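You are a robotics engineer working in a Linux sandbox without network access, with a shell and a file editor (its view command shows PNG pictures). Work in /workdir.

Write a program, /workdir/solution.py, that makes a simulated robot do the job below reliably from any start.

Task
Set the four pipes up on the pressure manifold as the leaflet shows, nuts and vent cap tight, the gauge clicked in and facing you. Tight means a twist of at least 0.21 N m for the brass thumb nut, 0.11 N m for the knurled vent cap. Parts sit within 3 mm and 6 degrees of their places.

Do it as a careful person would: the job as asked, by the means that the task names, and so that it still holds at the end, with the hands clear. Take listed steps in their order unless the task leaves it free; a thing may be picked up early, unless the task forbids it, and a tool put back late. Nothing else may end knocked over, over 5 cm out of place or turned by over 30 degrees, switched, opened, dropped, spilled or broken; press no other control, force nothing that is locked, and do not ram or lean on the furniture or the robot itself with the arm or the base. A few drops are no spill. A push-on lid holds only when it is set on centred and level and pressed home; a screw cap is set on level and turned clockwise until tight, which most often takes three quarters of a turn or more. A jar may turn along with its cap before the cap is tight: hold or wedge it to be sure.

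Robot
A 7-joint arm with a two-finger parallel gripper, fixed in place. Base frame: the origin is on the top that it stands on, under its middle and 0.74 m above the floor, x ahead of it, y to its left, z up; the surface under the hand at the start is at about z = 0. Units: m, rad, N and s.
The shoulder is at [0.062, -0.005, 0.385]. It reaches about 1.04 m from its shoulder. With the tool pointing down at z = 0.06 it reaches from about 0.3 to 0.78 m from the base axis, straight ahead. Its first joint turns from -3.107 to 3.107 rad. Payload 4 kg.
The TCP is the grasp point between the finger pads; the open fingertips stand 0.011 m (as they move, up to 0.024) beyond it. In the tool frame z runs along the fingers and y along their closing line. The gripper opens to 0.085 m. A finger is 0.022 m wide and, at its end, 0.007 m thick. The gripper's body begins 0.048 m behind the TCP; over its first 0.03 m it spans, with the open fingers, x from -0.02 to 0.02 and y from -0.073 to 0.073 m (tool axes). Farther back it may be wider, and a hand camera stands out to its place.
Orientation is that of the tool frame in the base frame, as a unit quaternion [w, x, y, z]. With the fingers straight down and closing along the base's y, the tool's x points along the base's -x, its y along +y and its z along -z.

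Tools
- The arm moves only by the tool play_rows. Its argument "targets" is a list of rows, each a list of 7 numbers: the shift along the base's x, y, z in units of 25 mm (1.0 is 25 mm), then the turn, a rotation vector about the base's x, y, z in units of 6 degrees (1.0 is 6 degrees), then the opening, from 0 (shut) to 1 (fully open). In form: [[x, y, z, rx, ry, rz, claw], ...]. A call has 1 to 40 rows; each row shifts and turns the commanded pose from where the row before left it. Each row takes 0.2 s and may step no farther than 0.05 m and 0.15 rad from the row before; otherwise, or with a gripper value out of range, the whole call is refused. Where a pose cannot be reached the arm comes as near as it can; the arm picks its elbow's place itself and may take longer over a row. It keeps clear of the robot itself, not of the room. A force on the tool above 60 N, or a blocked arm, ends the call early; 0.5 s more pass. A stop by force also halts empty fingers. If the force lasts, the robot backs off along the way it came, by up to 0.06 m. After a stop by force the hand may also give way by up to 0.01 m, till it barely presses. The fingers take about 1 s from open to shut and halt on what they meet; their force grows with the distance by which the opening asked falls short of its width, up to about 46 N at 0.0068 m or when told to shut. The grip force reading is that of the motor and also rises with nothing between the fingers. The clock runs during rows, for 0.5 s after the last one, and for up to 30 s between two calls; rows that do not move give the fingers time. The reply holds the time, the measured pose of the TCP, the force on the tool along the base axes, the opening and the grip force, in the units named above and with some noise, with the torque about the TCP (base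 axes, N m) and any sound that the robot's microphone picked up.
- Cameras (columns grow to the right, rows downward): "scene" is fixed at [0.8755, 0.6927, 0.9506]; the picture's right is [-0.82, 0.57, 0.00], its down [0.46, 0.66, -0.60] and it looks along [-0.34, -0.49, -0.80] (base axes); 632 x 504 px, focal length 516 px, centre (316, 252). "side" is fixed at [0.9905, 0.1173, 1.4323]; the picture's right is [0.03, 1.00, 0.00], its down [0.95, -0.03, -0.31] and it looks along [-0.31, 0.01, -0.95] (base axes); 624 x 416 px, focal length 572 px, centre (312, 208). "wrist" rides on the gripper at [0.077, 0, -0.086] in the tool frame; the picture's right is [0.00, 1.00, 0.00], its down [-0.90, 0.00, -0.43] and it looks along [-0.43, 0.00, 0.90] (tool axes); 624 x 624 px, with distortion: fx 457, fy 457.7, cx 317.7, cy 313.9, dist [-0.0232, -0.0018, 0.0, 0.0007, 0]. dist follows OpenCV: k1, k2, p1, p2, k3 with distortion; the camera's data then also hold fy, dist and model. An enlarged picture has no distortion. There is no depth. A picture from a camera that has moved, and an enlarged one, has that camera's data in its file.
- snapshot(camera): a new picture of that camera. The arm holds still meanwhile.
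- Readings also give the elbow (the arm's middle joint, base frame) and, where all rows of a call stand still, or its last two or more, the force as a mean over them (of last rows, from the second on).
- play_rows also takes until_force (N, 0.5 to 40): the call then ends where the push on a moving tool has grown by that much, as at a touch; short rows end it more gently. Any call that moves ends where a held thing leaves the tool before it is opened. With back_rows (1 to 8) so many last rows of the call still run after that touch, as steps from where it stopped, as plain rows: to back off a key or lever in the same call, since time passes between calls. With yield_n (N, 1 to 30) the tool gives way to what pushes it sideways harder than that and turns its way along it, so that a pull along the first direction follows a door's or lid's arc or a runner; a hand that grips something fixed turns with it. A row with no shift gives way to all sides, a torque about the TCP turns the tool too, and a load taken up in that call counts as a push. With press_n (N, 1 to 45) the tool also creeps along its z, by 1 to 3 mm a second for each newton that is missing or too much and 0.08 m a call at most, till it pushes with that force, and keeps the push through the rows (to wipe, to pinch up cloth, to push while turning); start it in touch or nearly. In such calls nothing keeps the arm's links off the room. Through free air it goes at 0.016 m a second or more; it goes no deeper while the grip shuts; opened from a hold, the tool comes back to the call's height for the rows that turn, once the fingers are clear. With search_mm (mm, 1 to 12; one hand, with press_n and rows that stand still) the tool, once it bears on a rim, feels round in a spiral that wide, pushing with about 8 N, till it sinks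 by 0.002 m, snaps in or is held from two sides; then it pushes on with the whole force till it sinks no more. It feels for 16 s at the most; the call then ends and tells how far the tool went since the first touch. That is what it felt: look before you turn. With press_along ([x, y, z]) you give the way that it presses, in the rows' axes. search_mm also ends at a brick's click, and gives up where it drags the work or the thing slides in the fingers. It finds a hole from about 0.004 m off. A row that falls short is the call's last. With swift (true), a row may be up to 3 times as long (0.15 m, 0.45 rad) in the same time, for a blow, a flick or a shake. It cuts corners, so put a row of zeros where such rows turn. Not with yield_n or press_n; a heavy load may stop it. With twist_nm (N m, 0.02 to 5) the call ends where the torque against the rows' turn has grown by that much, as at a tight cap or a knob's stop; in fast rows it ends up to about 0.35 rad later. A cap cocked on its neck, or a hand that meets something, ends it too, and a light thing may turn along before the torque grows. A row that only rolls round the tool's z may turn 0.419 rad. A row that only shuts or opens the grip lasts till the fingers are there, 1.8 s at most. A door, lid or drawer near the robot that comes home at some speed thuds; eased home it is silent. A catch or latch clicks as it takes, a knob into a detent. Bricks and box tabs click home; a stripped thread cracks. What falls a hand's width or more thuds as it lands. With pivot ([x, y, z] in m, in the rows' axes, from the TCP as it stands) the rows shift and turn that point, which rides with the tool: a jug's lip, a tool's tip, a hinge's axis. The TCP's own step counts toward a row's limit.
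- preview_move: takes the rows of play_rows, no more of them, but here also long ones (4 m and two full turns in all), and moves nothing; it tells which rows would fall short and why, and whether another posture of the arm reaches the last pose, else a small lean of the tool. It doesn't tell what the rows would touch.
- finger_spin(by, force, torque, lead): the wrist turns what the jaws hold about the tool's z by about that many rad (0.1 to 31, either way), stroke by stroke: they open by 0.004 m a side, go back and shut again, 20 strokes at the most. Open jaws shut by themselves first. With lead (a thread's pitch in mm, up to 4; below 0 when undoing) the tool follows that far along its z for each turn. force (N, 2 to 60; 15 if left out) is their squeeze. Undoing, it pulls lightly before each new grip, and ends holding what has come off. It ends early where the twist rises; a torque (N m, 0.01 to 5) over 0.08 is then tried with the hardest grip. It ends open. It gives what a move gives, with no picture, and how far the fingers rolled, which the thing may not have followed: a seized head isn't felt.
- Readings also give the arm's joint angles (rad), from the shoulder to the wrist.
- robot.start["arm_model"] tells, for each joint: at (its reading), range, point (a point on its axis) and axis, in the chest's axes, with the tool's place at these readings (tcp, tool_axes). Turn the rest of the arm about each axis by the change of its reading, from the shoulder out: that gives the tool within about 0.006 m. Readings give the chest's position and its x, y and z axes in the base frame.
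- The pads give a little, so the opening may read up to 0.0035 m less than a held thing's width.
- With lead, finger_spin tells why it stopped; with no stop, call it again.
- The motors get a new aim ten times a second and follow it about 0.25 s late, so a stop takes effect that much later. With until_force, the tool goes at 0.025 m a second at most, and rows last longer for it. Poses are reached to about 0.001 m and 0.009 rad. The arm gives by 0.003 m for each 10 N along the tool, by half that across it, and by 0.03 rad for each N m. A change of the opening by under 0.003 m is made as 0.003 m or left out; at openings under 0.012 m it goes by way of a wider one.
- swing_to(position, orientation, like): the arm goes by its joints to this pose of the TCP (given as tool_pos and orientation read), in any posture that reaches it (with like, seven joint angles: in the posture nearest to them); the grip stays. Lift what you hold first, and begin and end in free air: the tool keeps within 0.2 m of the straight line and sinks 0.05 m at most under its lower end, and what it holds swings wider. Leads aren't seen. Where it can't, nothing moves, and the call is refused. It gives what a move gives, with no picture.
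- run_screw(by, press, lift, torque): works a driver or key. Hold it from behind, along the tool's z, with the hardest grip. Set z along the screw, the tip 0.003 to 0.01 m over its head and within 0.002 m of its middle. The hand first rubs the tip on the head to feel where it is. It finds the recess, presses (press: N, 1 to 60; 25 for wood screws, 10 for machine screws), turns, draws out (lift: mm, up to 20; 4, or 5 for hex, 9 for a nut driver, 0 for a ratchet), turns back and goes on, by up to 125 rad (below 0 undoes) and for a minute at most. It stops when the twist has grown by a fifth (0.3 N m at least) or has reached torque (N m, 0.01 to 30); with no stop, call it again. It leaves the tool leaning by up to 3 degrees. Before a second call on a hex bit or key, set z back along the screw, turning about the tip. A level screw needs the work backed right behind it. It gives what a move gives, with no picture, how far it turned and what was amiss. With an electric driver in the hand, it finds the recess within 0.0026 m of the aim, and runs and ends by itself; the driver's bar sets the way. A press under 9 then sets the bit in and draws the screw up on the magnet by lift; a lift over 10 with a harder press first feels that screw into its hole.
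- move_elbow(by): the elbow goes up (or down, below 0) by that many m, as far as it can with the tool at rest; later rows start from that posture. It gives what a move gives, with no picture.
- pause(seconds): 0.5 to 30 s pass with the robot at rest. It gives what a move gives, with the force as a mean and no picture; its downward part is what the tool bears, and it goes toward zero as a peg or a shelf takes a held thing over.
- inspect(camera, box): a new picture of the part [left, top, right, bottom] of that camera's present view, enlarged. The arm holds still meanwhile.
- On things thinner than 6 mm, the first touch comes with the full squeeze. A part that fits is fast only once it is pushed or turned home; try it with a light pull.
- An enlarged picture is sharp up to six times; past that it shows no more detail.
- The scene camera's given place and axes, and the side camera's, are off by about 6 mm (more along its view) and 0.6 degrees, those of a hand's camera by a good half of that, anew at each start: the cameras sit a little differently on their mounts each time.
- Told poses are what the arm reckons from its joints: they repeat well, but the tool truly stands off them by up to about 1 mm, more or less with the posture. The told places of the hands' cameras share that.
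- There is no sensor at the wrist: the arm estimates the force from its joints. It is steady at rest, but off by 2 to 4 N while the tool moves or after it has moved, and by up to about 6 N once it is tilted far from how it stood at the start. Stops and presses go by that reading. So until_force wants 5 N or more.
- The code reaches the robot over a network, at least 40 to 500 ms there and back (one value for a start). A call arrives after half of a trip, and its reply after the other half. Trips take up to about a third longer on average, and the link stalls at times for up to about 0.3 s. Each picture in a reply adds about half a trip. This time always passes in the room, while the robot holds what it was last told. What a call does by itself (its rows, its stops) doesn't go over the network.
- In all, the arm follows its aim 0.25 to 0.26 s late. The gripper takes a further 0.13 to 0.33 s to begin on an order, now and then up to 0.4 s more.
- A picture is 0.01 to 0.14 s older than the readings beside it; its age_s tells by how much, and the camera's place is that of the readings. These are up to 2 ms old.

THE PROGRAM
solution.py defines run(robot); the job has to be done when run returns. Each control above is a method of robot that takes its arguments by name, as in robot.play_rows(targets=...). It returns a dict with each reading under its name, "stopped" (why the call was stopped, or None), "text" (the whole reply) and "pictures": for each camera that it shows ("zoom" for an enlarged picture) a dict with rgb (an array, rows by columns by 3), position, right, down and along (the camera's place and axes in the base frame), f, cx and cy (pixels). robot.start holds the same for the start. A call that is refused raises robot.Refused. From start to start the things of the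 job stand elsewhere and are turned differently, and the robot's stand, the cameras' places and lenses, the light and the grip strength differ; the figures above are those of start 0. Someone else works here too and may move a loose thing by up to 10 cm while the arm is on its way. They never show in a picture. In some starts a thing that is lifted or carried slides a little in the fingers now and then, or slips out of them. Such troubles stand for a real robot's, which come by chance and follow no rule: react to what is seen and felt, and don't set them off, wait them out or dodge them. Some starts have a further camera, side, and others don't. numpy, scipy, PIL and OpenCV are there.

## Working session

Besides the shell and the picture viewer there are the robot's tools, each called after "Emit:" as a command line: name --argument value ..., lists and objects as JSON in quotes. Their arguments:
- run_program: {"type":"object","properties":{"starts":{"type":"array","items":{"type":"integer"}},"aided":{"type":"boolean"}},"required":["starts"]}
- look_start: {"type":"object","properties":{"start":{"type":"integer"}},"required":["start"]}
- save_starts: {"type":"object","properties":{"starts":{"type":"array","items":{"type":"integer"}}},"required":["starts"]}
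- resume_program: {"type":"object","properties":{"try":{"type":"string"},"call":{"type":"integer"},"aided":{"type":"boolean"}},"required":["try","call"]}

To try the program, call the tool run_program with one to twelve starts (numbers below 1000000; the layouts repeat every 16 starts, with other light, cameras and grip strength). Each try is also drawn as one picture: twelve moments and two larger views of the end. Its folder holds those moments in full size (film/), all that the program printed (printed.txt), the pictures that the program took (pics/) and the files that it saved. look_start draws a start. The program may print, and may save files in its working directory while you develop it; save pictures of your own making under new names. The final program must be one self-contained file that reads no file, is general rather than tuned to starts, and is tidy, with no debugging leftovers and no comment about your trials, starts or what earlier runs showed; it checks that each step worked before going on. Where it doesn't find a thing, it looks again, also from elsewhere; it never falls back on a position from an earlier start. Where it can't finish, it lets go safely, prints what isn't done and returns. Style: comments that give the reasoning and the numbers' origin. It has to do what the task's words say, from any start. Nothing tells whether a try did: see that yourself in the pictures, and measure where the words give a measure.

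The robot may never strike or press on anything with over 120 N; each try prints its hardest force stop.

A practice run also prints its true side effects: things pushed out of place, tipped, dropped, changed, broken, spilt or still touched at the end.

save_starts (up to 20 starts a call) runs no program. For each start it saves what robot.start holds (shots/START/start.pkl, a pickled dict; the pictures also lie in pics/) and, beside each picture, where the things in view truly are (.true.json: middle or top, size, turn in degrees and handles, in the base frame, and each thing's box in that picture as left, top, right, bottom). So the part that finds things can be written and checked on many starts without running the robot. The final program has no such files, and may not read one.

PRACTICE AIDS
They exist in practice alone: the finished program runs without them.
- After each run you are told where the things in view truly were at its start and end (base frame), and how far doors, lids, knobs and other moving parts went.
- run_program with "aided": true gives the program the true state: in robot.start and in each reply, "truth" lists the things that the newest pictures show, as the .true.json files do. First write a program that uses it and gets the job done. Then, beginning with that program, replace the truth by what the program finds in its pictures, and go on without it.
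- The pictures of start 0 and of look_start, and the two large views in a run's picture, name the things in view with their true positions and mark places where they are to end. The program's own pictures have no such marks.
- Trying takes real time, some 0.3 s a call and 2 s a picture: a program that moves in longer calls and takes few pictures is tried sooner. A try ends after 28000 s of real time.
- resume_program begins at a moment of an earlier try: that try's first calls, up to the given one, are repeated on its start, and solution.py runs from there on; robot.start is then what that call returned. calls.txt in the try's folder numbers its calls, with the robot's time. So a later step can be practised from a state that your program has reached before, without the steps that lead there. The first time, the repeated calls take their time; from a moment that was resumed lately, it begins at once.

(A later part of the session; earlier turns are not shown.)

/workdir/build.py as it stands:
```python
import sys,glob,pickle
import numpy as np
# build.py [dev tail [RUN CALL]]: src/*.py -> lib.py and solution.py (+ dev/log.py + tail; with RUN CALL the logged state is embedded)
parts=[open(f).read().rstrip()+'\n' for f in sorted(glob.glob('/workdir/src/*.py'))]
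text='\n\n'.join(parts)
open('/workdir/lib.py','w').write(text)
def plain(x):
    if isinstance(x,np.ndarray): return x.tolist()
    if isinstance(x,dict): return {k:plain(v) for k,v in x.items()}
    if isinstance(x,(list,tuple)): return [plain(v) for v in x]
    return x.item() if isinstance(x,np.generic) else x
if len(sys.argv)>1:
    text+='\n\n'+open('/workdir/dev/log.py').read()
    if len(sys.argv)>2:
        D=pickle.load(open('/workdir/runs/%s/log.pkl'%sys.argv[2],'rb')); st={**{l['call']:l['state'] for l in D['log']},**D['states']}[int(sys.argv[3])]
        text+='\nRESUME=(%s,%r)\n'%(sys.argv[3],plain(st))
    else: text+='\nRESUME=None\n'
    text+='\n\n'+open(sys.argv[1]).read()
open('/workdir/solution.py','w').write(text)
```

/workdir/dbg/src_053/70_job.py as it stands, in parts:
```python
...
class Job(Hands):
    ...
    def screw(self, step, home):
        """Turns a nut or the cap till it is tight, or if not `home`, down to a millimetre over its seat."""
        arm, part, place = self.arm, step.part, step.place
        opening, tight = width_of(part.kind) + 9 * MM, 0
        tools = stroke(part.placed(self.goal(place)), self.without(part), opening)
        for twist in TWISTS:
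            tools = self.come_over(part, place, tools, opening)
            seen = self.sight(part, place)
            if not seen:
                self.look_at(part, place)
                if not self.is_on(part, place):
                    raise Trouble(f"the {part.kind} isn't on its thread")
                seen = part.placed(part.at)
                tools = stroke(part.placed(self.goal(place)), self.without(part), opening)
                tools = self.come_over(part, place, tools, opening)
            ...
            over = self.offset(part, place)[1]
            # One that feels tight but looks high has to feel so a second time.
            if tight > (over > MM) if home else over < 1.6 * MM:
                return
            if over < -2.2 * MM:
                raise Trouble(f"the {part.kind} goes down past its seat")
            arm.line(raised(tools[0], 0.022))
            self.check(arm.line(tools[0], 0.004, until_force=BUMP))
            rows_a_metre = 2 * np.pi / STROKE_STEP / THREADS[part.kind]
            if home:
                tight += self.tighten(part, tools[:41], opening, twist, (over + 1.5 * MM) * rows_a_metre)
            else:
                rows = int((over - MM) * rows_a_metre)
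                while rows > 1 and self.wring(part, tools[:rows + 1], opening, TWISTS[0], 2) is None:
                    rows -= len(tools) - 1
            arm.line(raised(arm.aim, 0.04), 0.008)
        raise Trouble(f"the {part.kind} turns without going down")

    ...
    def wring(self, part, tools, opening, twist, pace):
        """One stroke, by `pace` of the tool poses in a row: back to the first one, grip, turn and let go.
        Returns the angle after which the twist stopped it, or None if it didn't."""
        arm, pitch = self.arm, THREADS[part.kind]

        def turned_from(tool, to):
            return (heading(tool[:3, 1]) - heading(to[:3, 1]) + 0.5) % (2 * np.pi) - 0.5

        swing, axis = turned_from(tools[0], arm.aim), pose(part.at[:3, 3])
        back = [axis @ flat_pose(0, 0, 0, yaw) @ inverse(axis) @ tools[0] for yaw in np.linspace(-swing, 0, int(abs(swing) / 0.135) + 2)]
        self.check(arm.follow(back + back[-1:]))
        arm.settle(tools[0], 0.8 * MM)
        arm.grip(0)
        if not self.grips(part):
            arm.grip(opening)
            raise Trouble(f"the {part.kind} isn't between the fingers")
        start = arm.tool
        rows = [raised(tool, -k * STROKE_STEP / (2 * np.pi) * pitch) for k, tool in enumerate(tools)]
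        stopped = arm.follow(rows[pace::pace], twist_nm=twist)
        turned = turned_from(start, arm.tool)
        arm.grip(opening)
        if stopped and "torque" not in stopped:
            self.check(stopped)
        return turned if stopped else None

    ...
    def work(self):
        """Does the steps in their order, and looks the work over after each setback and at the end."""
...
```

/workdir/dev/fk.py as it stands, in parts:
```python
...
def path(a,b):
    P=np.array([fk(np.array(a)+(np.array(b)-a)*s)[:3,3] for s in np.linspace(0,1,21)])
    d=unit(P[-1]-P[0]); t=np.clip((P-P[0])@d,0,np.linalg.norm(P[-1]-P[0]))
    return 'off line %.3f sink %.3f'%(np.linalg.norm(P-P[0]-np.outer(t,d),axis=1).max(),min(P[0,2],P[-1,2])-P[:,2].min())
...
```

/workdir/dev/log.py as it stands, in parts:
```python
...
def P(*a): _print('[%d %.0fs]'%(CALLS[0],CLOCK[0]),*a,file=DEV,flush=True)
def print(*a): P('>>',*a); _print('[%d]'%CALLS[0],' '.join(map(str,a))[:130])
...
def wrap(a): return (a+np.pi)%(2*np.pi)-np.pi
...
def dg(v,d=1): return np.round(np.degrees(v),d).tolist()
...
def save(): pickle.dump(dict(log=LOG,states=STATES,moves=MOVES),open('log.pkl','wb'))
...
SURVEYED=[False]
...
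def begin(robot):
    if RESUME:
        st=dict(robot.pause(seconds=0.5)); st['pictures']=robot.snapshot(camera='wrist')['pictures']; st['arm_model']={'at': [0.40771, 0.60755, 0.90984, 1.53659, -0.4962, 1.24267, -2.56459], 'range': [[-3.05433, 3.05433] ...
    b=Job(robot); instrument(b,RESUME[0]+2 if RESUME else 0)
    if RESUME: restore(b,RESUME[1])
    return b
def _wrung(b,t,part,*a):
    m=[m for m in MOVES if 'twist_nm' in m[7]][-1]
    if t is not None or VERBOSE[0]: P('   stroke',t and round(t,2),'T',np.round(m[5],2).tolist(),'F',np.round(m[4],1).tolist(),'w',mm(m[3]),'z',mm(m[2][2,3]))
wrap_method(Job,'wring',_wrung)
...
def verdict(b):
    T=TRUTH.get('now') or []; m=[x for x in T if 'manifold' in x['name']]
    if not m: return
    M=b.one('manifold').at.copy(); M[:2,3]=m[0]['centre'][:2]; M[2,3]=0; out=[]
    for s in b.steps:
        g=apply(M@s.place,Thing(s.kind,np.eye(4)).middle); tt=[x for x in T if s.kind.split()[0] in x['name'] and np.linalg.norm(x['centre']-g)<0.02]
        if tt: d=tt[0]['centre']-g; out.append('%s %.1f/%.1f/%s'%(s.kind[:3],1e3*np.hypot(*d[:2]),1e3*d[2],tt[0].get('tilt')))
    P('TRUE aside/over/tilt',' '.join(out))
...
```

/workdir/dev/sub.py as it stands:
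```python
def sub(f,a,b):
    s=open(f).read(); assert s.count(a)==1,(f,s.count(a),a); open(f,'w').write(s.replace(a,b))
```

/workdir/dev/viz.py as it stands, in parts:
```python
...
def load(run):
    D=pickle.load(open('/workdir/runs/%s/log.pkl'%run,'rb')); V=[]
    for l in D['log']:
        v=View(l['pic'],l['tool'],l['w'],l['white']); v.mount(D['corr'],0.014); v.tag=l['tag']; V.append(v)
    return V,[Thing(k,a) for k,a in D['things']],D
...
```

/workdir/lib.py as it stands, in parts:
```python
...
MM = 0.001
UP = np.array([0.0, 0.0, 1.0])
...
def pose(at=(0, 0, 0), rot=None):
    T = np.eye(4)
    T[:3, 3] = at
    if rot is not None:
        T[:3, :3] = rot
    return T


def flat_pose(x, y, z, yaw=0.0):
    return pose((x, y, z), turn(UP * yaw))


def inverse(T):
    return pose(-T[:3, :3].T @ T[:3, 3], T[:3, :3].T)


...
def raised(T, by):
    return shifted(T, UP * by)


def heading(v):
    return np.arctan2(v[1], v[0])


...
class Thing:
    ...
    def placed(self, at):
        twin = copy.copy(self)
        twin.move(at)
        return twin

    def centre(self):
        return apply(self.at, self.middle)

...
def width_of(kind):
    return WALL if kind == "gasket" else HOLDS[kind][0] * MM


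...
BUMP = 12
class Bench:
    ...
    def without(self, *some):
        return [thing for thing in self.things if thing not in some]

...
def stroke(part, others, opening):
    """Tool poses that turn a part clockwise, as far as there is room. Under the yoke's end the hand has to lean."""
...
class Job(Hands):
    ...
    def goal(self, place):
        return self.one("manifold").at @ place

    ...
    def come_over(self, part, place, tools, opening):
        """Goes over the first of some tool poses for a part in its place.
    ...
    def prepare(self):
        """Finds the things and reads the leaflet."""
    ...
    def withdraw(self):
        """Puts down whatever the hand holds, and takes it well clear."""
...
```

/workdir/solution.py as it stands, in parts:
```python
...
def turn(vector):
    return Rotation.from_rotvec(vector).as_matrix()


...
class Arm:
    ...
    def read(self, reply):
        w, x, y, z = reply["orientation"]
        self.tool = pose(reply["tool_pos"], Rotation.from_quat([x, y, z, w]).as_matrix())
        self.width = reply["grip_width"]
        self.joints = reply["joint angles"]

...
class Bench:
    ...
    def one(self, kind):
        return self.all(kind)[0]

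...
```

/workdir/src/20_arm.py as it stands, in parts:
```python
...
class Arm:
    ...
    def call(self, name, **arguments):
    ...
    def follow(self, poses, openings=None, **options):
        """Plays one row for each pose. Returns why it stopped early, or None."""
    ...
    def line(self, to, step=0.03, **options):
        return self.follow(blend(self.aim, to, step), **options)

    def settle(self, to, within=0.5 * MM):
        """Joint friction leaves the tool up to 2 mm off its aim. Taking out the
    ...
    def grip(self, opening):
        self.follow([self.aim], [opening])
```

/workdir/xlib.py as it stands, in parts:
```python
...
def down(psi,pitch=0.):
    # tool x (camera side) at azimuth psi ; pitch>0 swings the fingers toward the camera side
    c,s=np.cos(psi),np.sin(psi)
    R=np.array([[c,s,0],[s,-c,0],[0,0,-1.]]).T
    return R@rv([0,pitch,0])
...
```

```bash
cd /workdir && sed -n '/== left nut/,/== vent cap/p' runs/053_start81/dev.txt | grep -v "track\|in hand" | cut -c1-140
```

```text
[792 1276s] == left nut (real 2159 cpu 90 rss 335)
[800 1287s] examined nut [504.3, 352.0, 16.3] tilt 1.9 
[800 1287s]   plan nut lean 2 gap 7.0 > lean 0 goal
[824 1322s]   sight nut ([0.6, 6.9], 'sup 0.87', '')
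[873 1472s]   sight nut ([0.6, 0.7], 'sup 0.87', '')
[877 1476s]   sight nut ([0.4, 0.3], 'sup 0.87', '')
[898 1543s]   STOP row 3: twist F [2.6, 0.2, 0.4]
[899 1544s]    stroke 0.17 T [-0.02, 0.21, 0.16] F [2.6, 0.2, 0.4] w 28.8 z 168.7
[902 1550s]   STOP row 6: twist F [2.7, 0.0, -1.0]
[903 1551s]    stroke 0.31 T [-0.05, 0.18, 0.1] F [2.7, 0.0, -1.0] w 29.1 z 168.7
[906 1557s]   STOP row 9: twist F [0.8, -0.9, -0.1]
[907 1558s]    stroke 0.54 T [0.02, 0.09, 0.21] F [0.8, -0.9, -0.1] w 29.1 z 168.4
[912 1562s]   sight nut ([0.4, -0.4], 'sup 0.86', '')
[917 1570s]   STOP row 3: twist F [2.7, -0.6, -0.5]
[918 1571s]    stroke 0.13 T [-0.08, 0.12, 0.15] F [2.7, -0.6, -0.5] w 29.1 z 168.5
[921 1575s]   STOP row 4: twist F [0.6, 0.4, -0.6]
[922 1576s]    stroke 0.19 T [-0.07, 0.02, 0.22] F [0.6, 0.4, -0.6] w 29.1 z 168.7
[925 1581s]   STOP row 5: twist F [0.9, -0.4, -1.7]
[926 1582s]    stroke 0.18 T [-0.02, -0.14, 0.08] F [0.9, -0.4, -1.7] w 29.1 z 168.4
[931 1585s]   sight nut ([0.4, -0.4], 'sup 0.87', '')
[935 1589s]   sight nut ([0.7, 0.9], 'sup 0.88', '')
[949 1638s]   STOP row 3: twist F [2.1, 3.5, 0.1]
[950 1639s]    stroke 0.09 T [-0.4, 0.25, -0.06] F [2.1, 3.5, 0.1] w 29.1 z 169.3
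[953 1650s]   STOP row 27: twist F [-1.3, 1.4, -1.1]
[954 1651s]    stroke 1.75 T [-0.1, -0.15, -0.21] F [-1.3, 1.4, -1.1] w 29.1 z 168.0
[957 1658s]   STOP row 5: twist F [2.6, 1.4, -1.1]
[958 1660s]    stroke 0.24 T [0.04, 0.25, 0.07] F [2.6, 1.4, -1.1] w 28.8 z 168.8
[961 1665s]   STOP row 5: twist F [0.7, 0.3, -0.6]
[962 1666s]    stroke 0.24 T [0.11, 0.09, -0.3] F [0.7, 0.3, -0.6] w 28.8 z 168.8
[965 1671s]   STOP row 6: twist F [1.6, 1.9, -0.6]
[966 1672s]    stroke 0.34 T [-0.1, 0.19, -0.01] F [1.6, 1.9, -0.6] w 28.8 z 168.3
[971 1676s]   sight nut ([0.4, -0.3], 'sup 0.88', '')
[972 1676s]   sight nut ([0.4, -0.4], 'sup 0.86', '')
[972 1676s]   confirm nut aside 1.4 over 4.3 turned 0.1 sup 0.54 
[972 1676s] == right nut, and both nuts tight (real 3553 cpu 98 rss 335)
[982 1688s] examined cap [442.1, 412.7, 18.1] tilt 0.3 
[982 1688s]   plan cap lean 15 gap 7.0 > lean 15 goal
[1005 1725s]   STOP row 8: force F [4.4, 1.3, 0.0]
[1013 1738s]   sight cap ([0.5, 2.8], 'sup 0.73', '')
[1063 1882s]   STOP row 10: twist F [-0.3, 1.8, 0.4]
[1064 1882s]    stroke 0.6 T [-0.25, 0.11, 0.18] F [-0.3, 1.8, 0.4] w 27.2 z 54.7
[1067 1888s]   STOP row 3: twist F [1.3, 1.6, 1.5]
[1068 1889s]    stroke 0.15 T [0.0, 0.16, 0.22] F [1.3, 1.6, 1.5] w 27.2 z 54.1
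[1071 1894s]   STOP row 4: twist F [2.0, 0.9, 0.9]
[1072 1895s]    stroke 0.21 T [-0.03, -0.02, 0.06] F [2.0, 0.9, 0.9] w 27.2 z 54.6
[1075 1899s]   STOP row 3: twist F [3.4, 1.8, 2.0]
[1076 1900s]    stroke 0.17 T [-0.04, 0.39, -0.05] F [3.4, 1.8, 2.0] w 27.2 z 55.1
[1082 1909s]   sight cap ([1.1, -0.5], 'sup 0.80', '')
[1083 1909s]   sight cap ([1.1, -0.6], 'sup 0.81', '')
[1083 1909s]   confirm cap aside 1.1 over -0.6 turned 0.1 sup 0.81 
[1083 1909s] == vent cap (real 4295 cpu 102 rss 335)
```

```bash
cd /workdir && cat > dev/t_tight2.py <<'E'
def run(robot):
    b=begin(robot); arm=b.arm; SURVEYED[0]=False; QUIET[0]=True
    try:
        prepare(b); SURVEYED[0]=False
        for step in [s for s in b.steps if s.kind=='nut'][::-1]:
            part,place=step.part,step.place
            opening=width_of(part.kind)+9*MM
            tools=stroke(part.placed(b.goal(place)),b.without(part),opening)
            tools=b.come_over(part,place,tools,opening)
            base=tools[12]
            arm.line(raised(tools[0],0.022)); arm.line(tools[0],0.004,until_force=BUMP); arm.settle(tools[0],0.8*MM)
            axis=pose(part.at[:3,3])
            def at(deg): return axis@flat_pose(0,0,0,-np.radians(deg))@inverse(axis)@base
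            def hand(): return dg(wrap(heading(base[:3,1])-heading(arm.tool[:3,1])))
            def tyaw():
                tt=[x for x in TRUTH.get('now') or [] if 'nut' in x['name'] and np.linalg.norm(x['centre']-part.centre())<0.02]
                return tt and tt[0]['yaw']
            def go(deg): arm.follow([at(d) for d in np.linspace(hand(),deg,int(abs(deg-hand())/6)+2)[1:]])
            def pull(level,sign=1,by=30,pace=1.0):
                go(-4*sign); go(0); arm.grip(0)
                k={'twist_nm':level} if level else {}
                st=arm.follow([at(sign*d) for d in np.arange(pace,by+.01,pace)],**k); h=hand(); arm.grip(opening)
                return '%s:%s%s>%s'%(level,h,'*' if st else '',tyaw())
            P(step.name[:9],'as left by the program',tyaw())
            P(' undo ',*[pull(l,-1,6) for l in (0.1,0.15,0.2,0.25,0.3)])
            for rep in range(2):
                P(' loose',pull(None,-1,36,4))
                P(' tight',*[pull(l,1,40) for l in (0.12,0.15,0.18,0.21,0.25,0.3,0.35,0.45)],pull(None,1,40,4))
            P(' loose',pull(None,-1,36,4))
            for tq in (0.11,0.21,0.3,0.45):
                go(0); r=arm.call('finger_spin',by=1.5,force=40,torque=tq,lead=1.25); arm.aim=arm.tool; arm.opening=arm.width
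                P(' spin',tq,tyaw(),r.get('fingers rolled'),r['stopped']); arm.grip(opening)
            arm.line(raised(arm.aim,0.04),0.008)
    except Trouble as e: print('GIVING UP',e)
    finally: save()
    b.withdraw()
E
python build.py dev/t_tight2.py 053_start81 1083
```

```text
(no output)
```

Emit:
resume_program --try "053_start81" --call 1083 --aided true

```text
start 81: the program ran to its end; ended at 2420 s after 301 calls; force stops 0; side effects: none; picture: runs/055_start81/film.png
truly, at the start (base frame, m): pressure manifold middle [0.511, 0.041, 0.077], turned 88.0 degrees; flat gasket middle [0.605, -0.185, 0.022], turned 90.0 degrees; blue test pipe middle [0.625, -0.437, 0.045], turned 78.0 degrees; brass stopper middle [0.453, -0.371, 0.028], turned 86.0 degrees; flat gasket middle [0.535, -0.185, 0.022], turned 90.0 degrees; green test pipe middle [0.672, -0.322, 0.045], turned 95.0 degrees; brass stopper middle [0.535, -0.26, 0.028], turned 90.0 degrees; flat gasket middle [0.465, -0.185, 0.022], turned 90.0 degrees; black test pipe middle [0.411, -0.249, 0.053], turned -177.0 degrees; brass stopper middle [0.465, -0.26, 0.028], turned 90.0 degrees; flat gasket middle [0.395, -0.185, 0.022], turned 90.0 degrees; yellow test pipe middle [0.507, -0.33, 0.053], turned 113.0 degrees; brass stopper middle [0.489, -0.427, 0.02], turned 70.0 degrees; clamp yoke middle [0.5, 0.295, 0.025], turned 180.0 degrees; brass thumb nut middle [0.619, 0.1, 0.008], turned -43.0 degrees; brass thumb nut middle [0.506, 0.352, 0.016], turned -33.0 degrees
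truly, at the end (base frame, m): pressure manifold middle [0.51, 0.041, 0.077], turned 88.0 degrees; flat gasket middle [0.485, -0.033, 0.023], turned 68.0 degrees; blue test pipe middle [0.484, -0.033, 0.07], turned 38.0 degrees; brass stopper middle [0.487, 0.067, 0.122], turned -113.0 degrees; flat gasket middle [0.485, 0.017, 0.023], turned -25.0 degrees; green test pipe middle [0.486, 0.017, 0.07], turned 47.0 degrees; brass stopper middle [0.484, -0.033, 0.122], turned 61.0 degrees; flat gasket middle [0.487, 0.067, 0.023], turned -82.0 degrees; black test pipe middle [0.487, 0.067, 0.07], turned -63.0 degrees; brass stopper middle [0.486, 0.017, 0.122], turned -156.0 degrees; flat gasket middle [0.488, 0.117, 0.023], turned 169.0 degrees; yellow test pipe middle [0.489, 0.117, 0.07], turned -157.0 degrees; brass stopper middle [0.489, 0.117, 0.122], turned -172.0 degrees; clamp yoke middle [0.487, 0.042, 0.134], turned -92.0 degrees; brass thumb nut middle [0.483, -0.076, 0.147], turned -144.0 degrees; brass thumb nut middle [0.49, 0.16, 0.147], turned -90.0 degrees
```

```bash
cd /workdir; grep -v "TRUTH new" runs/055_start81/dev.txt | cut -c1-260
```

```text
[1090 1918s]   track manifold [0.0, 0.2] -0.12 sup 0.48
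[1092 1921s] right nut as left by the program -63.0
[1117 1952s]  undo  0.1:-0.1*>-63.0 0.15:-0.3*>-62.0 0.2:-5.0>-58.0 0.25:-3.0*>-58.0 0.3:-4.3*>-58.0
[1122 1960s]  loose None:-35.1>-27.0
[1167 2032s]  tight 0.12:0.1*>-28.0 0.15:-0.0*>-28.0 0.18:0.1*>-30.0 0.21:29.1*>-59.0 0.25:-0.1*>-59.0 0.3:-0.0*>-60.0 0.35:0.3*>-61.0 0.45:27.9*>-87.0 None:38.7>-98.0
[1172 2040s]  loose None:-35.5>-63.0
[1217 2108s]  tight 0.12:0.3*>-63.0 0.15:0.8*>-63.0 0.18:0.6*>-63.0 0.21:6.4*>-67.0 0.25:4.7*>-67.0 0.3:3.7*>-67.0 0.35:5.3*>-67.0 0.45:29.7*>-89.0 None:38.9>-98.0
[1222 2116s]  loose None:-35.3>-62.0
[1224 2131s]   STOP the twist at the wrist rose to the torque asked for F [1.0, -0.7, 0.0]
[1224 2131s]  spin 0.11 -63.0 0.0 the twist at the wrist rose to the torque asked for
[1227 2146s]   STOP the twist at the wrist rose to the torque asked for F [1.5, 0.5, -2.0]
[1227 2146s]  spin 0.21 -63.0 0.0 the twist at the wrist rose to the torque asked for
[1230 2161s]   STOP the twist at the wrist rose to the torque asked for F [-0.1, 0.1, -0.3]
[1230 2161s]  spin 0.3 -75.0 0.017 the twist at the wrist rose to the torque asked for
[1233 2178s]   STOP the twist at the wrist rose to the torque asked for F [0.4, 0.6, -0.2]
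[1233 2178s]  spin 0.45 -90.0 0.489 the twist at the wrist rose to the torque asked for
[1238 2184s]   track manifold [-0.2, 0.7] -0.1 sup 0.62
[1240 2187s] left nut as left by the program -145.0
[1265 2219s]  undo  0.1:-0.9*>-145.0 0.15:-0.2*>-145.0 0.2:-0.0*>-145.0 0.25:-5.8>-145.0 0.3:-5.7>-145.0
[1270 2226s]  loose None:-35.6>-144.0
[1315 2284s]  tight 0.12:0.3*>-144.0 0.15:-0.2*>-144.0 0.18:0.4*>-144.0 0.21:0.1*>-144.0 0.25:0.3*>-144.0 0.3:0.1*>-144.0 0.35:0.1*>-144.0 0.45:24.6*>-144.0 None:39.6>-145.0
[1320 2292s]  loose None:-35.8>-144.0
[1365 2351s]  tight 0.12:0.1*>-144.0 0.15:0.4*>-144.0 0.18:-0.3*>-144.0 0.21:0.4*>-144.0 0.25:0.3*>-144.0 0.3:2.9*>-144.0 0.35:0.6*>-144.0 0.45:20.6*>-144.0 None:39.2>-144.0
[1370 2358s]  loose None:-36.3>-144.0
[1372 2373s]   STOP the twist at the wrist rose to the torque asked for F [-0.2, -0.5, 0.2]
[1372 2373s]  spin 0.11 -144.0 0.0 the twist at the wrist rose to the torque asked for
[1375 2390s]   STOP the twist at the wrist rose to the torque asked for F [0.2, -0.8, -1.1]
[1375 2390s]  spin 0.21 -144.0 0.262 the twist at the wrist rose to the torque asked for
[1378 2405s]   STOP the twist at the wrist rose to the torque asked for F [1.4, -0.1, -1.4]
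[1378 2405s]  spin 0.3 -144.0 0.0 the twist at the wrist rose to the torque asked for
[1381 2415s]  spin 0.45 -144.0 1.501 None
```

```bash
cd /workdir; for d in runs/038_start*; do echo $d; cat $d/dev.txt $d/printed.txt 2>/dev/null | grep -i "strip\|crack" | cut -c1-260 | head -8; done; grep -n -i -A22 "def strip\|STRIP" runs/038_start0/solution.py | tail -45 | cut -c1-200; grep -il crack runs/*/dev.txt runs/*/printed.txt
```

```text
runs/038_start0
[1237 2095s] >> STRIP cap 0.3:0.08 0.4:0.11 0.55:0.14 0.75:1.25 1.0:None
[1256 2129s] >> STRIP nut 0.45:0.01 0.6:0.48 0.8:None
[1237] STRIP cap 0.3:0.08 0.4:0.11 0.55:0.14 0.75:1.25 1.0:None
[1256] STRIP nut 0.45:0.01 0.6:0.48 0.8:None
runs/038_start1
[1203 2154s] >> STRIP cap 0.3:0.06 0.4:0.07 0.55:0.05 0.75:0.61 1.0:None
[1219 2183s] >> STRIP nut 0.45:0.02 0.6:None
[1203] STRIP cap 0.3:0.06 0.4:0.07 0.55:0.05 0.75:0.61 1.0:None
[1219] STRIP nut 0.45:0.02 0.6:None
runs/038_start10
runs/038_start12
[1174 2472s] >> STRIP cap 0.3:0.16 0.4:0.15 0.55:0.21 0.75:0.22 1.0:None
[1185 2499s] >> STRIP nut 0.45:None
[1174] STRIP cap 0.3:0.16 0.4:0.15 0.55:0.21 0.75:0.22 1.0:None
[1185] STRIP nut 0.45:None
runs/038_start4
[1391 2265s] >> STRIP cap 0.3:0.22 0.4:0.3 0.55:0.31 0.75:None
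[1406 2292s] >> STRIP nut 0.45:0.09 0.6:None
[1391] STRIP cap 0.3:0.22 0.4:0.3 0.55:0.31 0.75:None
[1406] STRIP nut 0.45:0.09 0.6:None
runs/038_start5
[1277 2077s] >> STRIP cap 0.3:0.3 0.4:0.24 0.55:0.32 0.75:None
[1297 2108s] >> STRIP nut 0.45:0.1 0.6:0.13 0.8:None
[1277] STRIP cap 0.3:0.3 0.4:0.24 0.55:0.32 0.75:None
[1297] STRIP nut 0.45:0.1 0.6:0.13 0.8:None
runs/038_start6
[1228 2026s] >> STRIP cap 0.3:0.22 0.4:0.16 0.55:0.33 0.75:0.29 1.0:None
[1249 2064s] >> STRIP nut 0.45:0.12 0.6:0.68 0.8:None
[1228] STRIP cap 0.3:0.22 0.4:0.16 0.55:0.33 0.75:0.29 1.0:None
[1249] STRIP nut 0.45:0.12 0.6:0.68 0.8:None
runs/038_start9
2380:def strip(b,step,levels):
2381-    arm=b.arm; part,place=step.part,step.place; op=width_of(part.kind)+0.009; out=[]
2382-    tools=stroke(part.placed(b.goal(place)),b.without(part),op); tools=b.come_over(part,place,tools,op)
2383-    arm.line(raised(tools[0],0.022)); arm.line(tools[0],0.004,until_force=BUMP)
2384-    for level in levels:
2385-        THREADS[part.kind]=Thread(THREADS[part.kind].pitch,level); arm.heard=''
2386-        t=b.wring(part,tools[:21],op,1); out.append('%s:%s%s'%(level,t and round(t,2),arm.heard))
2387-        if arm.heard or t is None: break
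2388:    arm.line(raised(arm.aim,0.04),0.008); print('STRIP',part.kind,' '.join(out))
2389:STRIP=True
2390-def run(robot):
2391-    b=begin(robot)
2392-    try:
2393-        prepare(b); b.work(); verdict(b); print('DONE')
2394:        if STRIP:
2395-            QUIET[0]=True
2396:            strip(b,b.steps[15],(0.3,0.4,0.55,0.75,1.0)); strip(b,b.steps[13],(0.45,0.6,0.8,1.1))
2397-    except Trouble as e: print('GIVING UP',e)
2398-    finally: save()
2399-    b.withdraw()
```

```bash
cd /workdir && cat dev/twists.py; for s in 81 82 83 84 85 86 87 88 89 90 92 95; do echo -n "$s: "; sed -n '/== left nut/,/== vent cap/p' runs/053_start$s/dev.txt | awk '/stroke/{for(i=1;i<=NF;i++) if($i=="stroke") printf "%s ",$(i+1)} /sight/{printf "|"} /==/{printf "\n    "}'; echo; done
```

```text
# per run and thread: the strokes' twist limit, how far the hand rolled, and the torque about z before and after
import sys; sys.path[:0]=['/workdir','/workdir/dev']
from viz import *
for run in sys.argv[1:]:
    M=pickle.load(open('/workdir/runs/%s/log.pkl'%run,'rb'))['moves']; out={}
    for a,m in zip(M,M[1:]):
        if 'twist_nm' in m[7]:
            key='cap' if m[2][2,3]<0.1 else 'nut%d'%(m[2][1,3]*20)
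            key=next((k for k,v in out.items() if np.linalg.norm(v[0]-m[2][:3,3])<0.04),len(out))
            out.setdefault(key,[m[2][:3,3]]).append(((heading(a[2][:3,1])-heading(m[2][:3,1])+0.5)%(2*np.pi)-0.5,m[7]['twist_nm'],m[5][2]-a[5][2],m[8]))
    print(run[-7:],end=' ')
    for k,v in out.items():
        print('| %.1f turns'%(sum(x[0] for x in v[1:])/2/np.pi),'tw %.2f'%v[-1][1],' '.join('%.2f/%+.2f'%(x[0],x[2]) for x in v[-3:]),end=' ')
    print()
81: 
    |||0.17 0.31 0.54 |0.13 0.19 0.18 ||0.09 1.75 0.24 0.24 0.34 ||
    |0.6 0.15 0.21 0.17 ||
    
82: 
    |||2.06 0.08 0.07 0.07 ||0.37 0.16 0.2 ||
    |0.74 0.15 0.15 0.14 ||
    
83: 
    |||1.53 0.09 0.03 0.19 ||0.25 0.52 0.79 0.56 0.71 0.21 0.32 1.37 |0.04 0.04 0.2 ||
    |1.32 1.1 1.29 0.83 0.35 0.27 0.05 ||
    
84: 
    ||||0.35 0.08 0.12 ||1.25 0.16 0.17 0.16 ||
    |0.57 1.14 0.43 0.06 0.05 ||
    
85: 
    |||0.61 0.08 0.16 0.27 ||2.2 1.86 0.53 0.07 0.61 0.25 0.05 0.17 ||
    |0.9 0.61 0.84 0.3 0.03 0.29 ||
    
86: 
    |1.12 |1.03 |||2.13 0.14 0.05 0.08 ||0.39 1.9 0.03 0.3 0.31 ||
    |1.07 0.98 0.58 1.53 0.27 0.28 0.23 ||
    
87: 
    |||2.35 0.13 0.16 0.24 ||1.56 1.13 0.1 0.16 0.38 ||
    |0.49 0.24 0.03 0.07 ||
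    
88: 
    ||||0.56 0.13 0.14 0.2 ||2.08 0.13 0.22 0.73 |0.2 0.23 0.18 ||
    |0.74 0.07 0.2 0.22 ||
    
89: 
    |||1.23 0.32 0.25 0.23 ||1.05 1.28 0.44 0.3 0.27 ||
    |0.65 0.09 0.05 0.08 ||
    
90: 
    |||2.28 0.5 0.02 0.04 0.07 ||0.13 2.71 0.22 0.65 0.15 0.16 0.34 ||
    |1.55 1.34 1.18 1.14 0.45 0.49 0.08 0.1 0.11 ||
    
92: 
    |||1.33 0.15 0.11 0.04 ||0.32 2.41 0.4 0.03 0.11 ||
    |0.71 0.18 0.13 0.12 ||
    
95: 
    ||||2.15 0.18 0.17 0.18 ||2.78 0.73 0.37 0.04 0.03 ||
    |0.76 0.08 0.06 0.04 ||
    
```

```bash
cd /workdir && ls runs | grep -E "^03[2-4]"; for d in runs/033_start* runs/034_start*; do echo "## $d"; cat $d/dev.txt $d/printed.txt 2>/dev/null | grep -i -n "nut\|cap\|spin\|stroke\|twist\|SOUND" | cut -c1-200 | head -40; done; cat src/67_thread.py | head -16
```

```text
032_start0
033_start0
034_start0
## runs/033_start0
127:[789 1152s] examined nut [534.0, 411.7, 7.1] tilt 1.2 err [-0.0, -0.3, -0.9] tilt 0
128:[789 1152s]   plan nut lean 1 gap 7.0 > lean 0 goal cost 0.17
129:[804 1176s]   in hand nut w 29.6 moved [0.1, 0.4, -0.2] [0.1, 0.4, -0.0] sup 0.78
130:[808 1183s]   in hand nut w 29.6 moved [-0.3, -0.0, -0.5] [0.0, 0.6, -0.0] sup 0.90
134:[934 1575s]    stroke 1.56 STOP T [-0.08, 0.47, 0.07] F [3.3, 1.5, -0.5] w 29.3
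136:[938 1582s]    stroke 0.06 STOP T [0.2, 0.52, -0.04] F [2.8, -0.4, 0.0] w 29.6
138:[942 1587s]    stroke 0.06 STOP T [0.13, 0.29, 0.03] F [2.0, 0.3, -0.5] w 29.6
139:[945 1590s]   confirm nut aside 1.0 over -2.7 turned 0.5 sup 0.82 err [-0.2, -0.2, 0.6] tilt 0
140:Trying again: the nut doesn't seem to sit in its place.
141:[954 1600s] examined nut [482.4, 121.4, 142.9] tilt 0.9 err [-0.6, -0.6, -0.1] tilt 0
142:[954 1600s]   plan nut lean 1 gap 7.0 > lean 0 goal cost 0.13
145:Trying again: the nut is nowhere to be seen.
146:Trying again: the nut is nowhere to be seen.
147:Trying again: the nut is nowhere to be seen.
148:Trying again: the nut is nowhere to be seen.
149:[1794 2441s] TROUBLE the nut can't be put in
## runs/034_start0
1:[124 161s] examined cap [540.0, 598.9, 18.2] tilt 0.1 
2:[124 161s]   plan cap lean 15 gap 7.0 > lean 15 goal
3:[134 177s]   in hand cap w 27.2 moved [-0.6, 0.5, 0.5] [0.0, 0.7, 0.0] sup 0.65
4:[139 189s]   in hand cap w 27.2 moved [0.8, 0.2, -0.6] [0.0, -0.7, 0.0] sup 0.68
7:[147 199s] == cap on (real 213 cpu 3 rss 169)
10:[152 209s] cap ([1.0, 2.1], np.float64(0.6199975688256667))
11:[157 221s]    stroke 1.40  T [-0.12, 0.1, 0.04] F [-1.2, 5.9, -0.2] w 27.6
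12:[161 232s]    stroke 1.40  T [-0.01, 0.25, -0.01] F [-0.7, 6.1, -0.8] w 27.2
13:[165 242s]    stroke 1.40  T [0.21, 0.25, 0.07] F [0.3, 5.3, -0.4] w 27.9
14:[170 255s]    stroke 1.40  T [-0.32, 0.17, -0.02] F [0.5, 5.8, 0.8] w 27.6
16:[177 267s] cap ([1.2, 1.3], np.float64(0.6759355053043384))
17:[181 279s]    stroke 1.39  T [0.25, 0.23, 0.08] F [-0.7, 3.6, -0.8] w 27.2
18:[186 291s]    stroke 1.40  T [-0.14, 0.17, 0.01] F [-0.9, 6.1, -0.3] w 27.9
19:[191 304s]    stroke 1.39  T [0.03, 0.23, 0.05] F [-1.0, 5.9, -0.5] w 27.6
20:[196 320s]    stroke 1.39  T [0.2, 0.19, -0.02] F [-1.2, 4.9, -0.6] w 27.2
22:[203 332s] cap ([1.4, 0.4], np.float64(0.7071161000668459))
23:[208 344s]    stroke 1.40  T [-0.12, 0.28, -0.06] F [0.1, 5.3, 0.0] w 27.9
24:[212 357s]    stroke 1.39  T [-0.09, 0.14, -0.08] F [-0.3, 4.5, 0.7] w 27.6
25:[216 368s]    stroke 1.40  T [0.26, 0.27, -0.06] F [-0.2, 4.1, -0.2] w 27.2
26:[221 380s]    stroke 1.40  T [-0.28, 0.05, -0.04] F [-0.2, 7.6, 0.9] w 27.9
28:[229 394s] cap ([1.5, -0.5], np.float64(0.6737747324627439))
29:[234 406s]    stroke 1.39  T [0.01, 0.36, 0.02] F [1.3, 4.3, 0.5] w 27.6
30:[238 414s]   STOP row 7: twist F [0.5, 2.7, -1.0]
31:[238 414s]    stroke 0.43 STOP T [-0.21, 0.38, 0.04] F [0.5, 2.7, -1.0] w 27.2
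32:[242 420s]   STOP row 3: twist F [-1.6, 1.0, -1.7]
33:[242 420s]    stroke 0.18 STOP T [-0.14, -0.07, -0.12] F [-1.6, 1.0, -1.7] w 27.6
34:[247 427s]   STOP row 3: twist F [0.6, 2.6, -0.5]
35:[247 427s]    stroke 0.10 STOP T [-0.12, 0.22, -0.1] F [0.6, 2.6, -0.5] w 27.2
37:[254 437s] cap ([1.5, -0.8], np.float64(0.6734109293538812))
38:[254 437s] == cap done (real 581 cpu 5 rss 171)
62:[350 591s]   SOUND snap
# ---------------------------------------------------------------------------
# Threads
# ---------------------------------------------------------------------------

# For each kind its pitch, which is the way down in one turn.
THREADS = {"nut": 1.25 * MM, "cap": 1.0 * MM}
# The twists (N m) that end a stroke, round by round. The task asks for 0.21 and 0.11, and the arm's
# estimate is off by up to 0.1 in an upright turn and 0.25 in a leaning one. Weak fingers
# slip before they reach the first figure; the later ones then test what that has left.
TWISTS = (0.35, 0.35, 0.3, 0.27, 0.25, 0.25)
# The turn in one row. A stop comes a row late, so more would strain a thread that is tight.
STROKE_STEP = np.radians(4)


def stroke(part, others, opening):
    """Tool poses that turn a part clockwise, as far as there is room. Under the yoke's end the hand has to lean."""
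```

```bash
cd /workdir && cat runs/033_start0/dev.txt runs/033_start0/printed.txt 2>/dev/null | sed -n 126,143p | cut -c1-200; grep -n "SOUND\|heard" runs/033_start0/solution.py | cut -c1-160; sed -n '/    def screw/,/    def [a-z_]*(self/p' runs/033_start0/solution.py | head -70; sed -n 812,826p runs/033_start0/calls.txt | cut -c1-200; python - <<'E'
import pickle,numpy as np
D=pickle.load(open('runs/033_start0/log.pkl','rb')); print(D.keys())
M=D.get('moves',[]); tot=0
for a,m in zip(M,M[1:]):
    if 800<m[0]<945 and 'twist_nm' in m[7]:
        h=lambda T:np.arctan2(T[1,1],T[0,1]); t=(h(a[2])-h(m[2])+.5)%(2*np.pi)-.5; tot+=t
        print(m[0],'%.2f tot %.1f z %.1f w %.1f'%(t,tot,m[2][2,3]*1e3,m[3]*1e3),np.round(m[4],1),np.round(m[5],2),m[7],m[8])
E
```

```text
[779 1142s] == checkpoint yoke
[789 1152s] examined nut [534.0, 411.7, 7.1] tilt 1.2 err [-0.0, -0.3, -0.9] tilt 0
[789 1152s]   plan nut lean 1 gap 7.0 > lean 0 goal cost 0.17
[804 1176s]   in hand nut w 29.6 moved [0.1, 0.4, -0.2] [0.1, 0.4, -0.0] sup 0.78
[808 1183s]   in hand nut w 29.6 moved [-0.3, -0.0, -0.5] [0.0, 0.6, -0.0] sup 0.90
[809 1183s]   track manifold [0.1, -0.5] 0.02 sup 0.61
[820 1199s]   track manifold [-0.1, 0.1] -0.02 sup 0.48
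[934 1575s]   STOP play_rows stopped in row 24: the torque grew by the amount asked; the commanded pose is now the measured one F [3.3, 1.5, -0.5]
[934 1575s]    stroke 1.56 STOP T [-0.08, 0.47, 0.07] F [3.3, 1.5, -0.5] w 29.3
[938 1582s]   STOP play_rows stopped in row 3: the torque grew by the amount asked; the commanded pose is now the measured one F [2.8, -0.4, 0.0]
[938 1582s]    stroke 0.06 STOP T [0.2, 0.52, -0.04] F [2.8, -0.4, 0.0] w 29.6
[942 1587s]   STOP play_rows stopped in row 3: the torque grew by the amount asked; the commanded pose is now the measured one F [2.0, 0.3, -0.5]
[942 1587s]    stroke 0.06 STOP T [0.13, 0.29, 0.03] F [2.0, 0.3, -0.5] w 29.6
[945 1590s]   confirm nut aside 1.0 over -2.7 turned 0.5 sup 0.82 err [-0.2, -0.2, 0.6] tilt 0
Trying again: the nut doesn't seem to sit in its place.
[954 1600s] examined nut [482.4, 121.4, 142.9] tilt 0.9 err [-0.6, -0.6, -0.1] tilt 0
[954 1600s]   plan nut lean 1 gap 7.0 > lean 0 goal cost 0.13
[962 1612s]   STOP play_rows stopped in row 5: the held thing left the tool; the commanded pose is now the measured one F [1.8, -0.6, -0.6]
1895:        snd=r.get('sound') or r.get('sounds') or r.get('heard')
1896:        if snd: P('  SOUND',snd)
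812 1187.1 s play_rows
813 1188.3 s play_rows
814 1189.5 s play_rows
815 1191.7 s play_rows
816 1193.5 s play_rows
817 1195.3 s play_rows
818 1195.8 s preview_move
819 1199.0 s play_rows
820 1199.1 s inspect
821 1200.4 s play_rows
822 1201.6 s play_rows
823 1202.8 s play_rows
824 1204.0 s play_rows
825 1206.6 s play_rows
826 1208.0 s play_rows
dict_keys(['log', 'states', 'moves'])
827 2.37 tot 2.4 z 167.6 w 29.6 [ 4.   3.2 -0.5] [-0.09  0.23  0.03] {'twist_nm': 0.35} 34
831 2.37 tot 4.7 z 167.7 w 28.9 [ 7.4  1.1 -0.8] [ 0.02  0.33 -0.01] {'twist_nm': 0.35} 34
836 2.37 tot 7.1 z 167.5 w 29.6 [ 4.3  1.1 -0.7] [ 0.01  0.11 -0.01] {'twist_nm': 0.35} 34
841 2.37 tot 9.5 z 167.5 w 28.9 [ 2.9 -0.9 -0.2] [0.01 0.03 0.02] {'twist_nm': 0.35} 34
845 2.37 tot 11.9 z 168.4 w 30.0 [ 4.  -0.7 -1.2] [-0.09  0.16  0.07] {'twist_nm': 0.35} 34
850 2.37 tot 14.2 z 168.0 w 28.9 [ 2.8 -0.1 -0.9] [-0.09  0.34  0.01] {'twist_nm': 0.35} 34
854 2.38 tot 16.6 z 168.5 w 30.0 [ 4.2 -0.4 -0.6] [0.02 0.19 0.04] {'twist_nm': 0.35} 34
859 2.37 tot 19.0 z 168.1 w 29.3 [ 4.8 -0.5 -0.3] [0.04 0.31 0.05] {'twist_nm': 0.35} 34
864 2.37 tot 21.3 z 167.1 w 29.6 [ 0.7  2.8 -0.1] [ 0.19  0.23 -0.05] {'twist_nm': 0.35} 34
868 2.37 tot 23.7 z 167.9 w 29.3 [3.3 2.6 0.2] [ 0.13  0.18 -0.01] {'twist_nm': 0.35} 34
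873 2.37 tot 26.1 z 167.4 w 29.6 [ 3.5  2.  -0.5] [ 0.04  0.05 -0.02] {'twist_nm': 0.35} 34
877 2.37 tot 28.5 z 168.3 w 29.3 [ 3.5  2.8 -1.2] [0.02 0.28 0.06] {'twist_nm': 0.35} 34
882 2.37 tot 30.8 z 167.7 w 30.0 [ 4.   2.9 -0.2] [-0.02  0.26  0.04] {'twist_nm': 0.35} 34
887 2.37 tot 33.2 z 167.6 w 29.3 [ 3.5  2.7 -0.9] [-0.09  0.27  0.02] {'twist_nm': 0.35} 34
891 2.37 tot 35.6 z 168.1 w 30.0 [ 2.8  3.1 -0.8] [-0.06  0.26  0.07] {'twist_nm': 0.35} 34
896 2.37 tot 37.9 z 167.8 w 29.3 [ 4.8  1.7 -0.2] [-0.25  0.22  0.04] {'twist_nm': 0.35} 34
901 2.37 tot 40.3 z 167.4 w 30.0 [ 5.5  2.2 -0.3] [0.16 0.5  0.04] {'twist_nm': 0.35} 34
906 2.37 tot 42.7 z 167.6 w 29.3 [ 1.   2.5 -1.2] [0.08 0.2  0.04] {'twist_nm': 0.35} 34
911 2.37 tot 45.1 z 167.2 w 30.0 [ 3.5  4.7 -0.1] [-0.3   0.29  0.03] {'twist_nm': 0.35} 34
915 2.37 tot 47.4 z 168.3 w 29.3 [ 3.1  1.9 -0.1] [ 0.25  0.27 -0.02] {'twist_nm': 0.35} 34
920 2.37 tot 49.8 z 167.5 w 30.0 [ 3.3  2.7 -0.7] [-0.01  0.27 -0.06] {'twist_nm': 0.35} 34
925 2.37 tot 52.2 z 167.5 w 29.3 [ 5.4  3.4 -0.5] [-0.03  0.43  0.09] {'twist_nm': 0.35} 34
929 2.37 tot 54.6 z 168.3 w 30.0 [ 3.6  2.4 -1.1] [-0.01  0.35  0.07] {'twist_nm': 0.35} 34
934 1.56 tot 56.1 z 167.8 w 29.3 [ 3.3  1.5 -0.5] [-0.08  0.47  0.07] {'twist_nm': 0.35} 34
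938 0.06 tot 56.2 z 167.9 w 29.6 [ 2.8 -0.4  0. ] [ 0.2   0.52 -0.04] {'twist_nm': 0.35} 34
942 0.06 tot 56.2 z 167.9 w 29.6 [ 2.   0.3 -0.5] [0.13 0.29 0.03] {'twist_nm': 0.35} 34
```

```bash
cd /workdir && ls -l --time-style=full-iso runs/055_start81/dev.txt runs/055_start81/film.png runs/054_start81/film.png | cut -c24-; python - <<'E'
import sys; sys.path.insert(0,'dev')
from sub import sub
sub('src/67_thread.py','''# For each kind its pitch, which is the way down in one turn.
THREADS = {"nut": 1.25 * MM, "cap": 1.0 * MM}
# The twists (N m) that end a stroke, round by round. The task asks for 0.21 and 0.11, and the arm's
# estimate is off by up to 0.1 in an upright turn and 0.25 in a leaning one. Weak fingers
# slip before they reach the first figure; the later ones then test what that has left.
TWISTS = (0.35, 0.35, 0.3, 0.27, 0.25, 0.25)
''','''# For each kind its pitch, which is the way down in one turn, and the twist (N m) that the task calls tight.
Thread = collections.namedtuple("Thread", "pitch tight")
THREADS = {"nut": Thread(1.25 * MM, 0.21), "cap": Thread(1.0 * MM, 0.11)}
# How far (N m) over that the twist has to grow to end a stroke, round by round. At a long reach the arm's
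# estimate reads up to 0.3 high. The pads slip at 0.4 to 0.75, so weak fingers may not reach the first
# figure. They have then done all that they can, and the later rounds test what that has left.
EXCESSES = (0.35, 0.14, 0.09, 0.06, 0.04, 0.04)
# The twist (N m) that warns of the seat while a nut is only being run down.
SNUG = 0.35
''')
f='src/70_job.py'
sub(f,'''        arm, part, place = self.arm, step.part, step.place
        opening, tight = width_of(part.kind) + 9 * MM, 0
''','''        arm, part, place, thread = self.arm, step.part, step.place, THREADS[step.kind]
        opening, tight = width_of(part.kind) + 9 * MM, 0
''')
sub(f,'        for twist in TWISTS:\n','        for excess in EXCESSES:\n')
sub(f,'STROKE_STEP / THREADS[part.kind]\n','STROKE_STEP / thread.pitch\n')
sub(f,'tools[:41], opening, twist, (over','tools[:41], opening, thread.tight + excess, (over')
sub(f,'opening, TWISTS[0], 2)','opening, SNUG, 2)')
sub(f,'arm, pitch = self.arm, THREADS[part.kind]\n','arm, pitch = self.arm, THREADS[part.kind].pitch\n')
E
grep -n "TWISTS\|THREADS" src/*.py | cut -c1-170; sed -n '/    def screw/,/    def wring/p' src/70_job.py
cat > dev/t_all2.py <<'E'
def further(b,step):
    arm=b.arm; part,place=step.part,step.place; opening=width_of(part.kind)+9*MM
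    def tyaw():
        tt=[x for x in TRUTH.get('now') or [] if 'nut' in x['name'] and np.linalg.norm(x['centre']-part.centre())<0.02]
        return tt[0]['yaw'] if tt else np.nan
    tools=b.come_over(part,place,stroke(part.placed(b.goal(place)),b.without(part),opening),opening)
    arm.line(raised(tools[0],0.022)); arm.line(tools[0],0.004,until_force=BUMP)
    y=tyaw(); t=b.wring(part,tools[:21],opening,2.0,1); y2=tyaw()
    arm.line(raised(arm.aim,0.04),0.008)
    return '%s %.0f'%(step.name[:5],(y-y2+180)%360-180)
def run(robot):
    b=begin(robot)
    try:
        prepare(b); b.work(); verdict(b); print('DONE')
        print('FURTHER',*[further(b,s) for s in b.steps if s.kind=='nut'])
    except Trouble as e: print('GIVING UP',e)
    finally: save()
    b.withdraw()
E
python - <<'E'
s=open('/workdir/dev/log.py').read()
s=s.replace("P('   stroke',t and round(t,2),'T'","P('   stroke',t and round(t,2),'lvl %.2f'%m[7]['twist_nm'],'T'")
open('/workdir/dev/log.py','w').write(s)
E
python build.py && python dev/unused.py; python build.py dev/t_all2.py && python -c "import ast;ast.parse(open('solution.py').read())"
```

```text
t 1277627 1970-01-01 00:00:00.000000000 +0000 runs/054_start81/film.png
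t    2619 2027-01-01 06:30:53.032776952 +0000 runs/055_start81/dev.txt
t  987682 1970-01-01 00:00:00.000000000 +0000 runs/055_start81/film.png
src/67_thread.py:7:THREADS = {"nut": Thread(1.25 * MM, 0.21), "cap": Thread(1.0 * MM, 0.11)}
src/70_job.py:109:        step.fastened = "snap" in self.arm.heard if step.kind == "gauge" else step.kind not in THREADS
src/70_job.py:117:        heights = np.arange(0, SEATS[part.kind].rest + 2, 3) * MM if part.kind in THREADS else [0]
src/70_job.py:229:        arm, part, place, thread = self.arm, step.part, step.place, THREADS[step.kind]
src/70_job.py:274:        arm, pitch = self.arm, THREADS[part.kind].pitch
src/70_job.py:346:        elif kind in THREADS:
    def screw(self, step, home):
        """Turns a nut or the cap till it is tight, or if not `home`, down to a millimetre over its seat."""
        arm, part, place, thread = self.arm, step.part, step.place, THREADS[step.kind]
        opening, tight = width_of(part.kind) + 9 * MM, 0
        tools = stroke(part.placed(self.goal(place)), self.without(part), opening)
        for excess in EXCESSES:
            tools = self.come_over(part, place, tools, opening)
            seen = self.sight(part, place)
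            if not seen:
                self.look_at(part, place)
                if not self.is_on(part, place):
                    raise Trouble(f"the {part.kind} isn't on its thread")
                seen = part.placed(part.at)
                tools = stroke(part.placed(self.goal(place)), self.without(part), opening)
                tools = self.come_over(part, place, tools, opening)
            part.move(seen.at)
            over = self.offset(part, place)[1]
            # One that feels tight but looks high has to feel so a second time.
            if tight > (over > MM) if home else over < 1.6 * MM:
                return
            if over < -2.2 * MM:
                raise Trouble(f"the {part.kind} goes down past its seat")
            arm.line(raised(tools[0], 0.022))
            self.check(arm.line(tools[0], 0.004, until_force=BUMP))
            rows_a_metre = 2 * np.pi / STROKE_STEP / thread.pitch
            if home:
                tight += self.tighten(part, tools[:41], opening, thread.tight + excess, (over + 1.5 * MM) * rows_a_metre)
            else:
                rows = int((over - MM) * rows_a_metre)
                while rows > 1 and self.wring(part, tools[:rows + 1], opening, SNUG, 2) is None:
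                    rows -= len(tools) - 1
            arm.line(raised(arm.aim, 0.04), 0.008)
        raise Trouble(f"the {part.kind} turns without going down")

    def tighten(self, part, tools, opening, twist, rows):
        """Strokes of about so many rows in all. Returns whether the part is tight: it then
        stops the hand three times running, within the 0.45 rad that the pads may give."""
        stalls, strokes = 0, max(rows, 0) / len(tools) + 2
        while stalls < 3 and (stalls or strokes > 0):
            turned = self.wring(part, tools, opening, twist, 1)
            stalls = stalls + 1 if turned is not None and turned < 0.45 else 0
            strokes -= 1
        return stalls == 3

    def wring(self, part, tools, opening, twist, pace):
unused: [('run', 2373)]
edges 175 {'eye'}
longest line 139
[(2339, 'print(f"{step.name}: {trouble}; trying again.")'), (2356, 'print(f"Looking round: {trouble}; trying again.")'), (2378, 'print("The manifold is set up.")'), (2381, 'print(f"Giving up: {trouble}. Not done: {\'; \'.join(undone + [\'the last look\'])}.")')]
```

```bash
cd /workdir && cp -r src dbg/src_056
```

```text
(no output)
```

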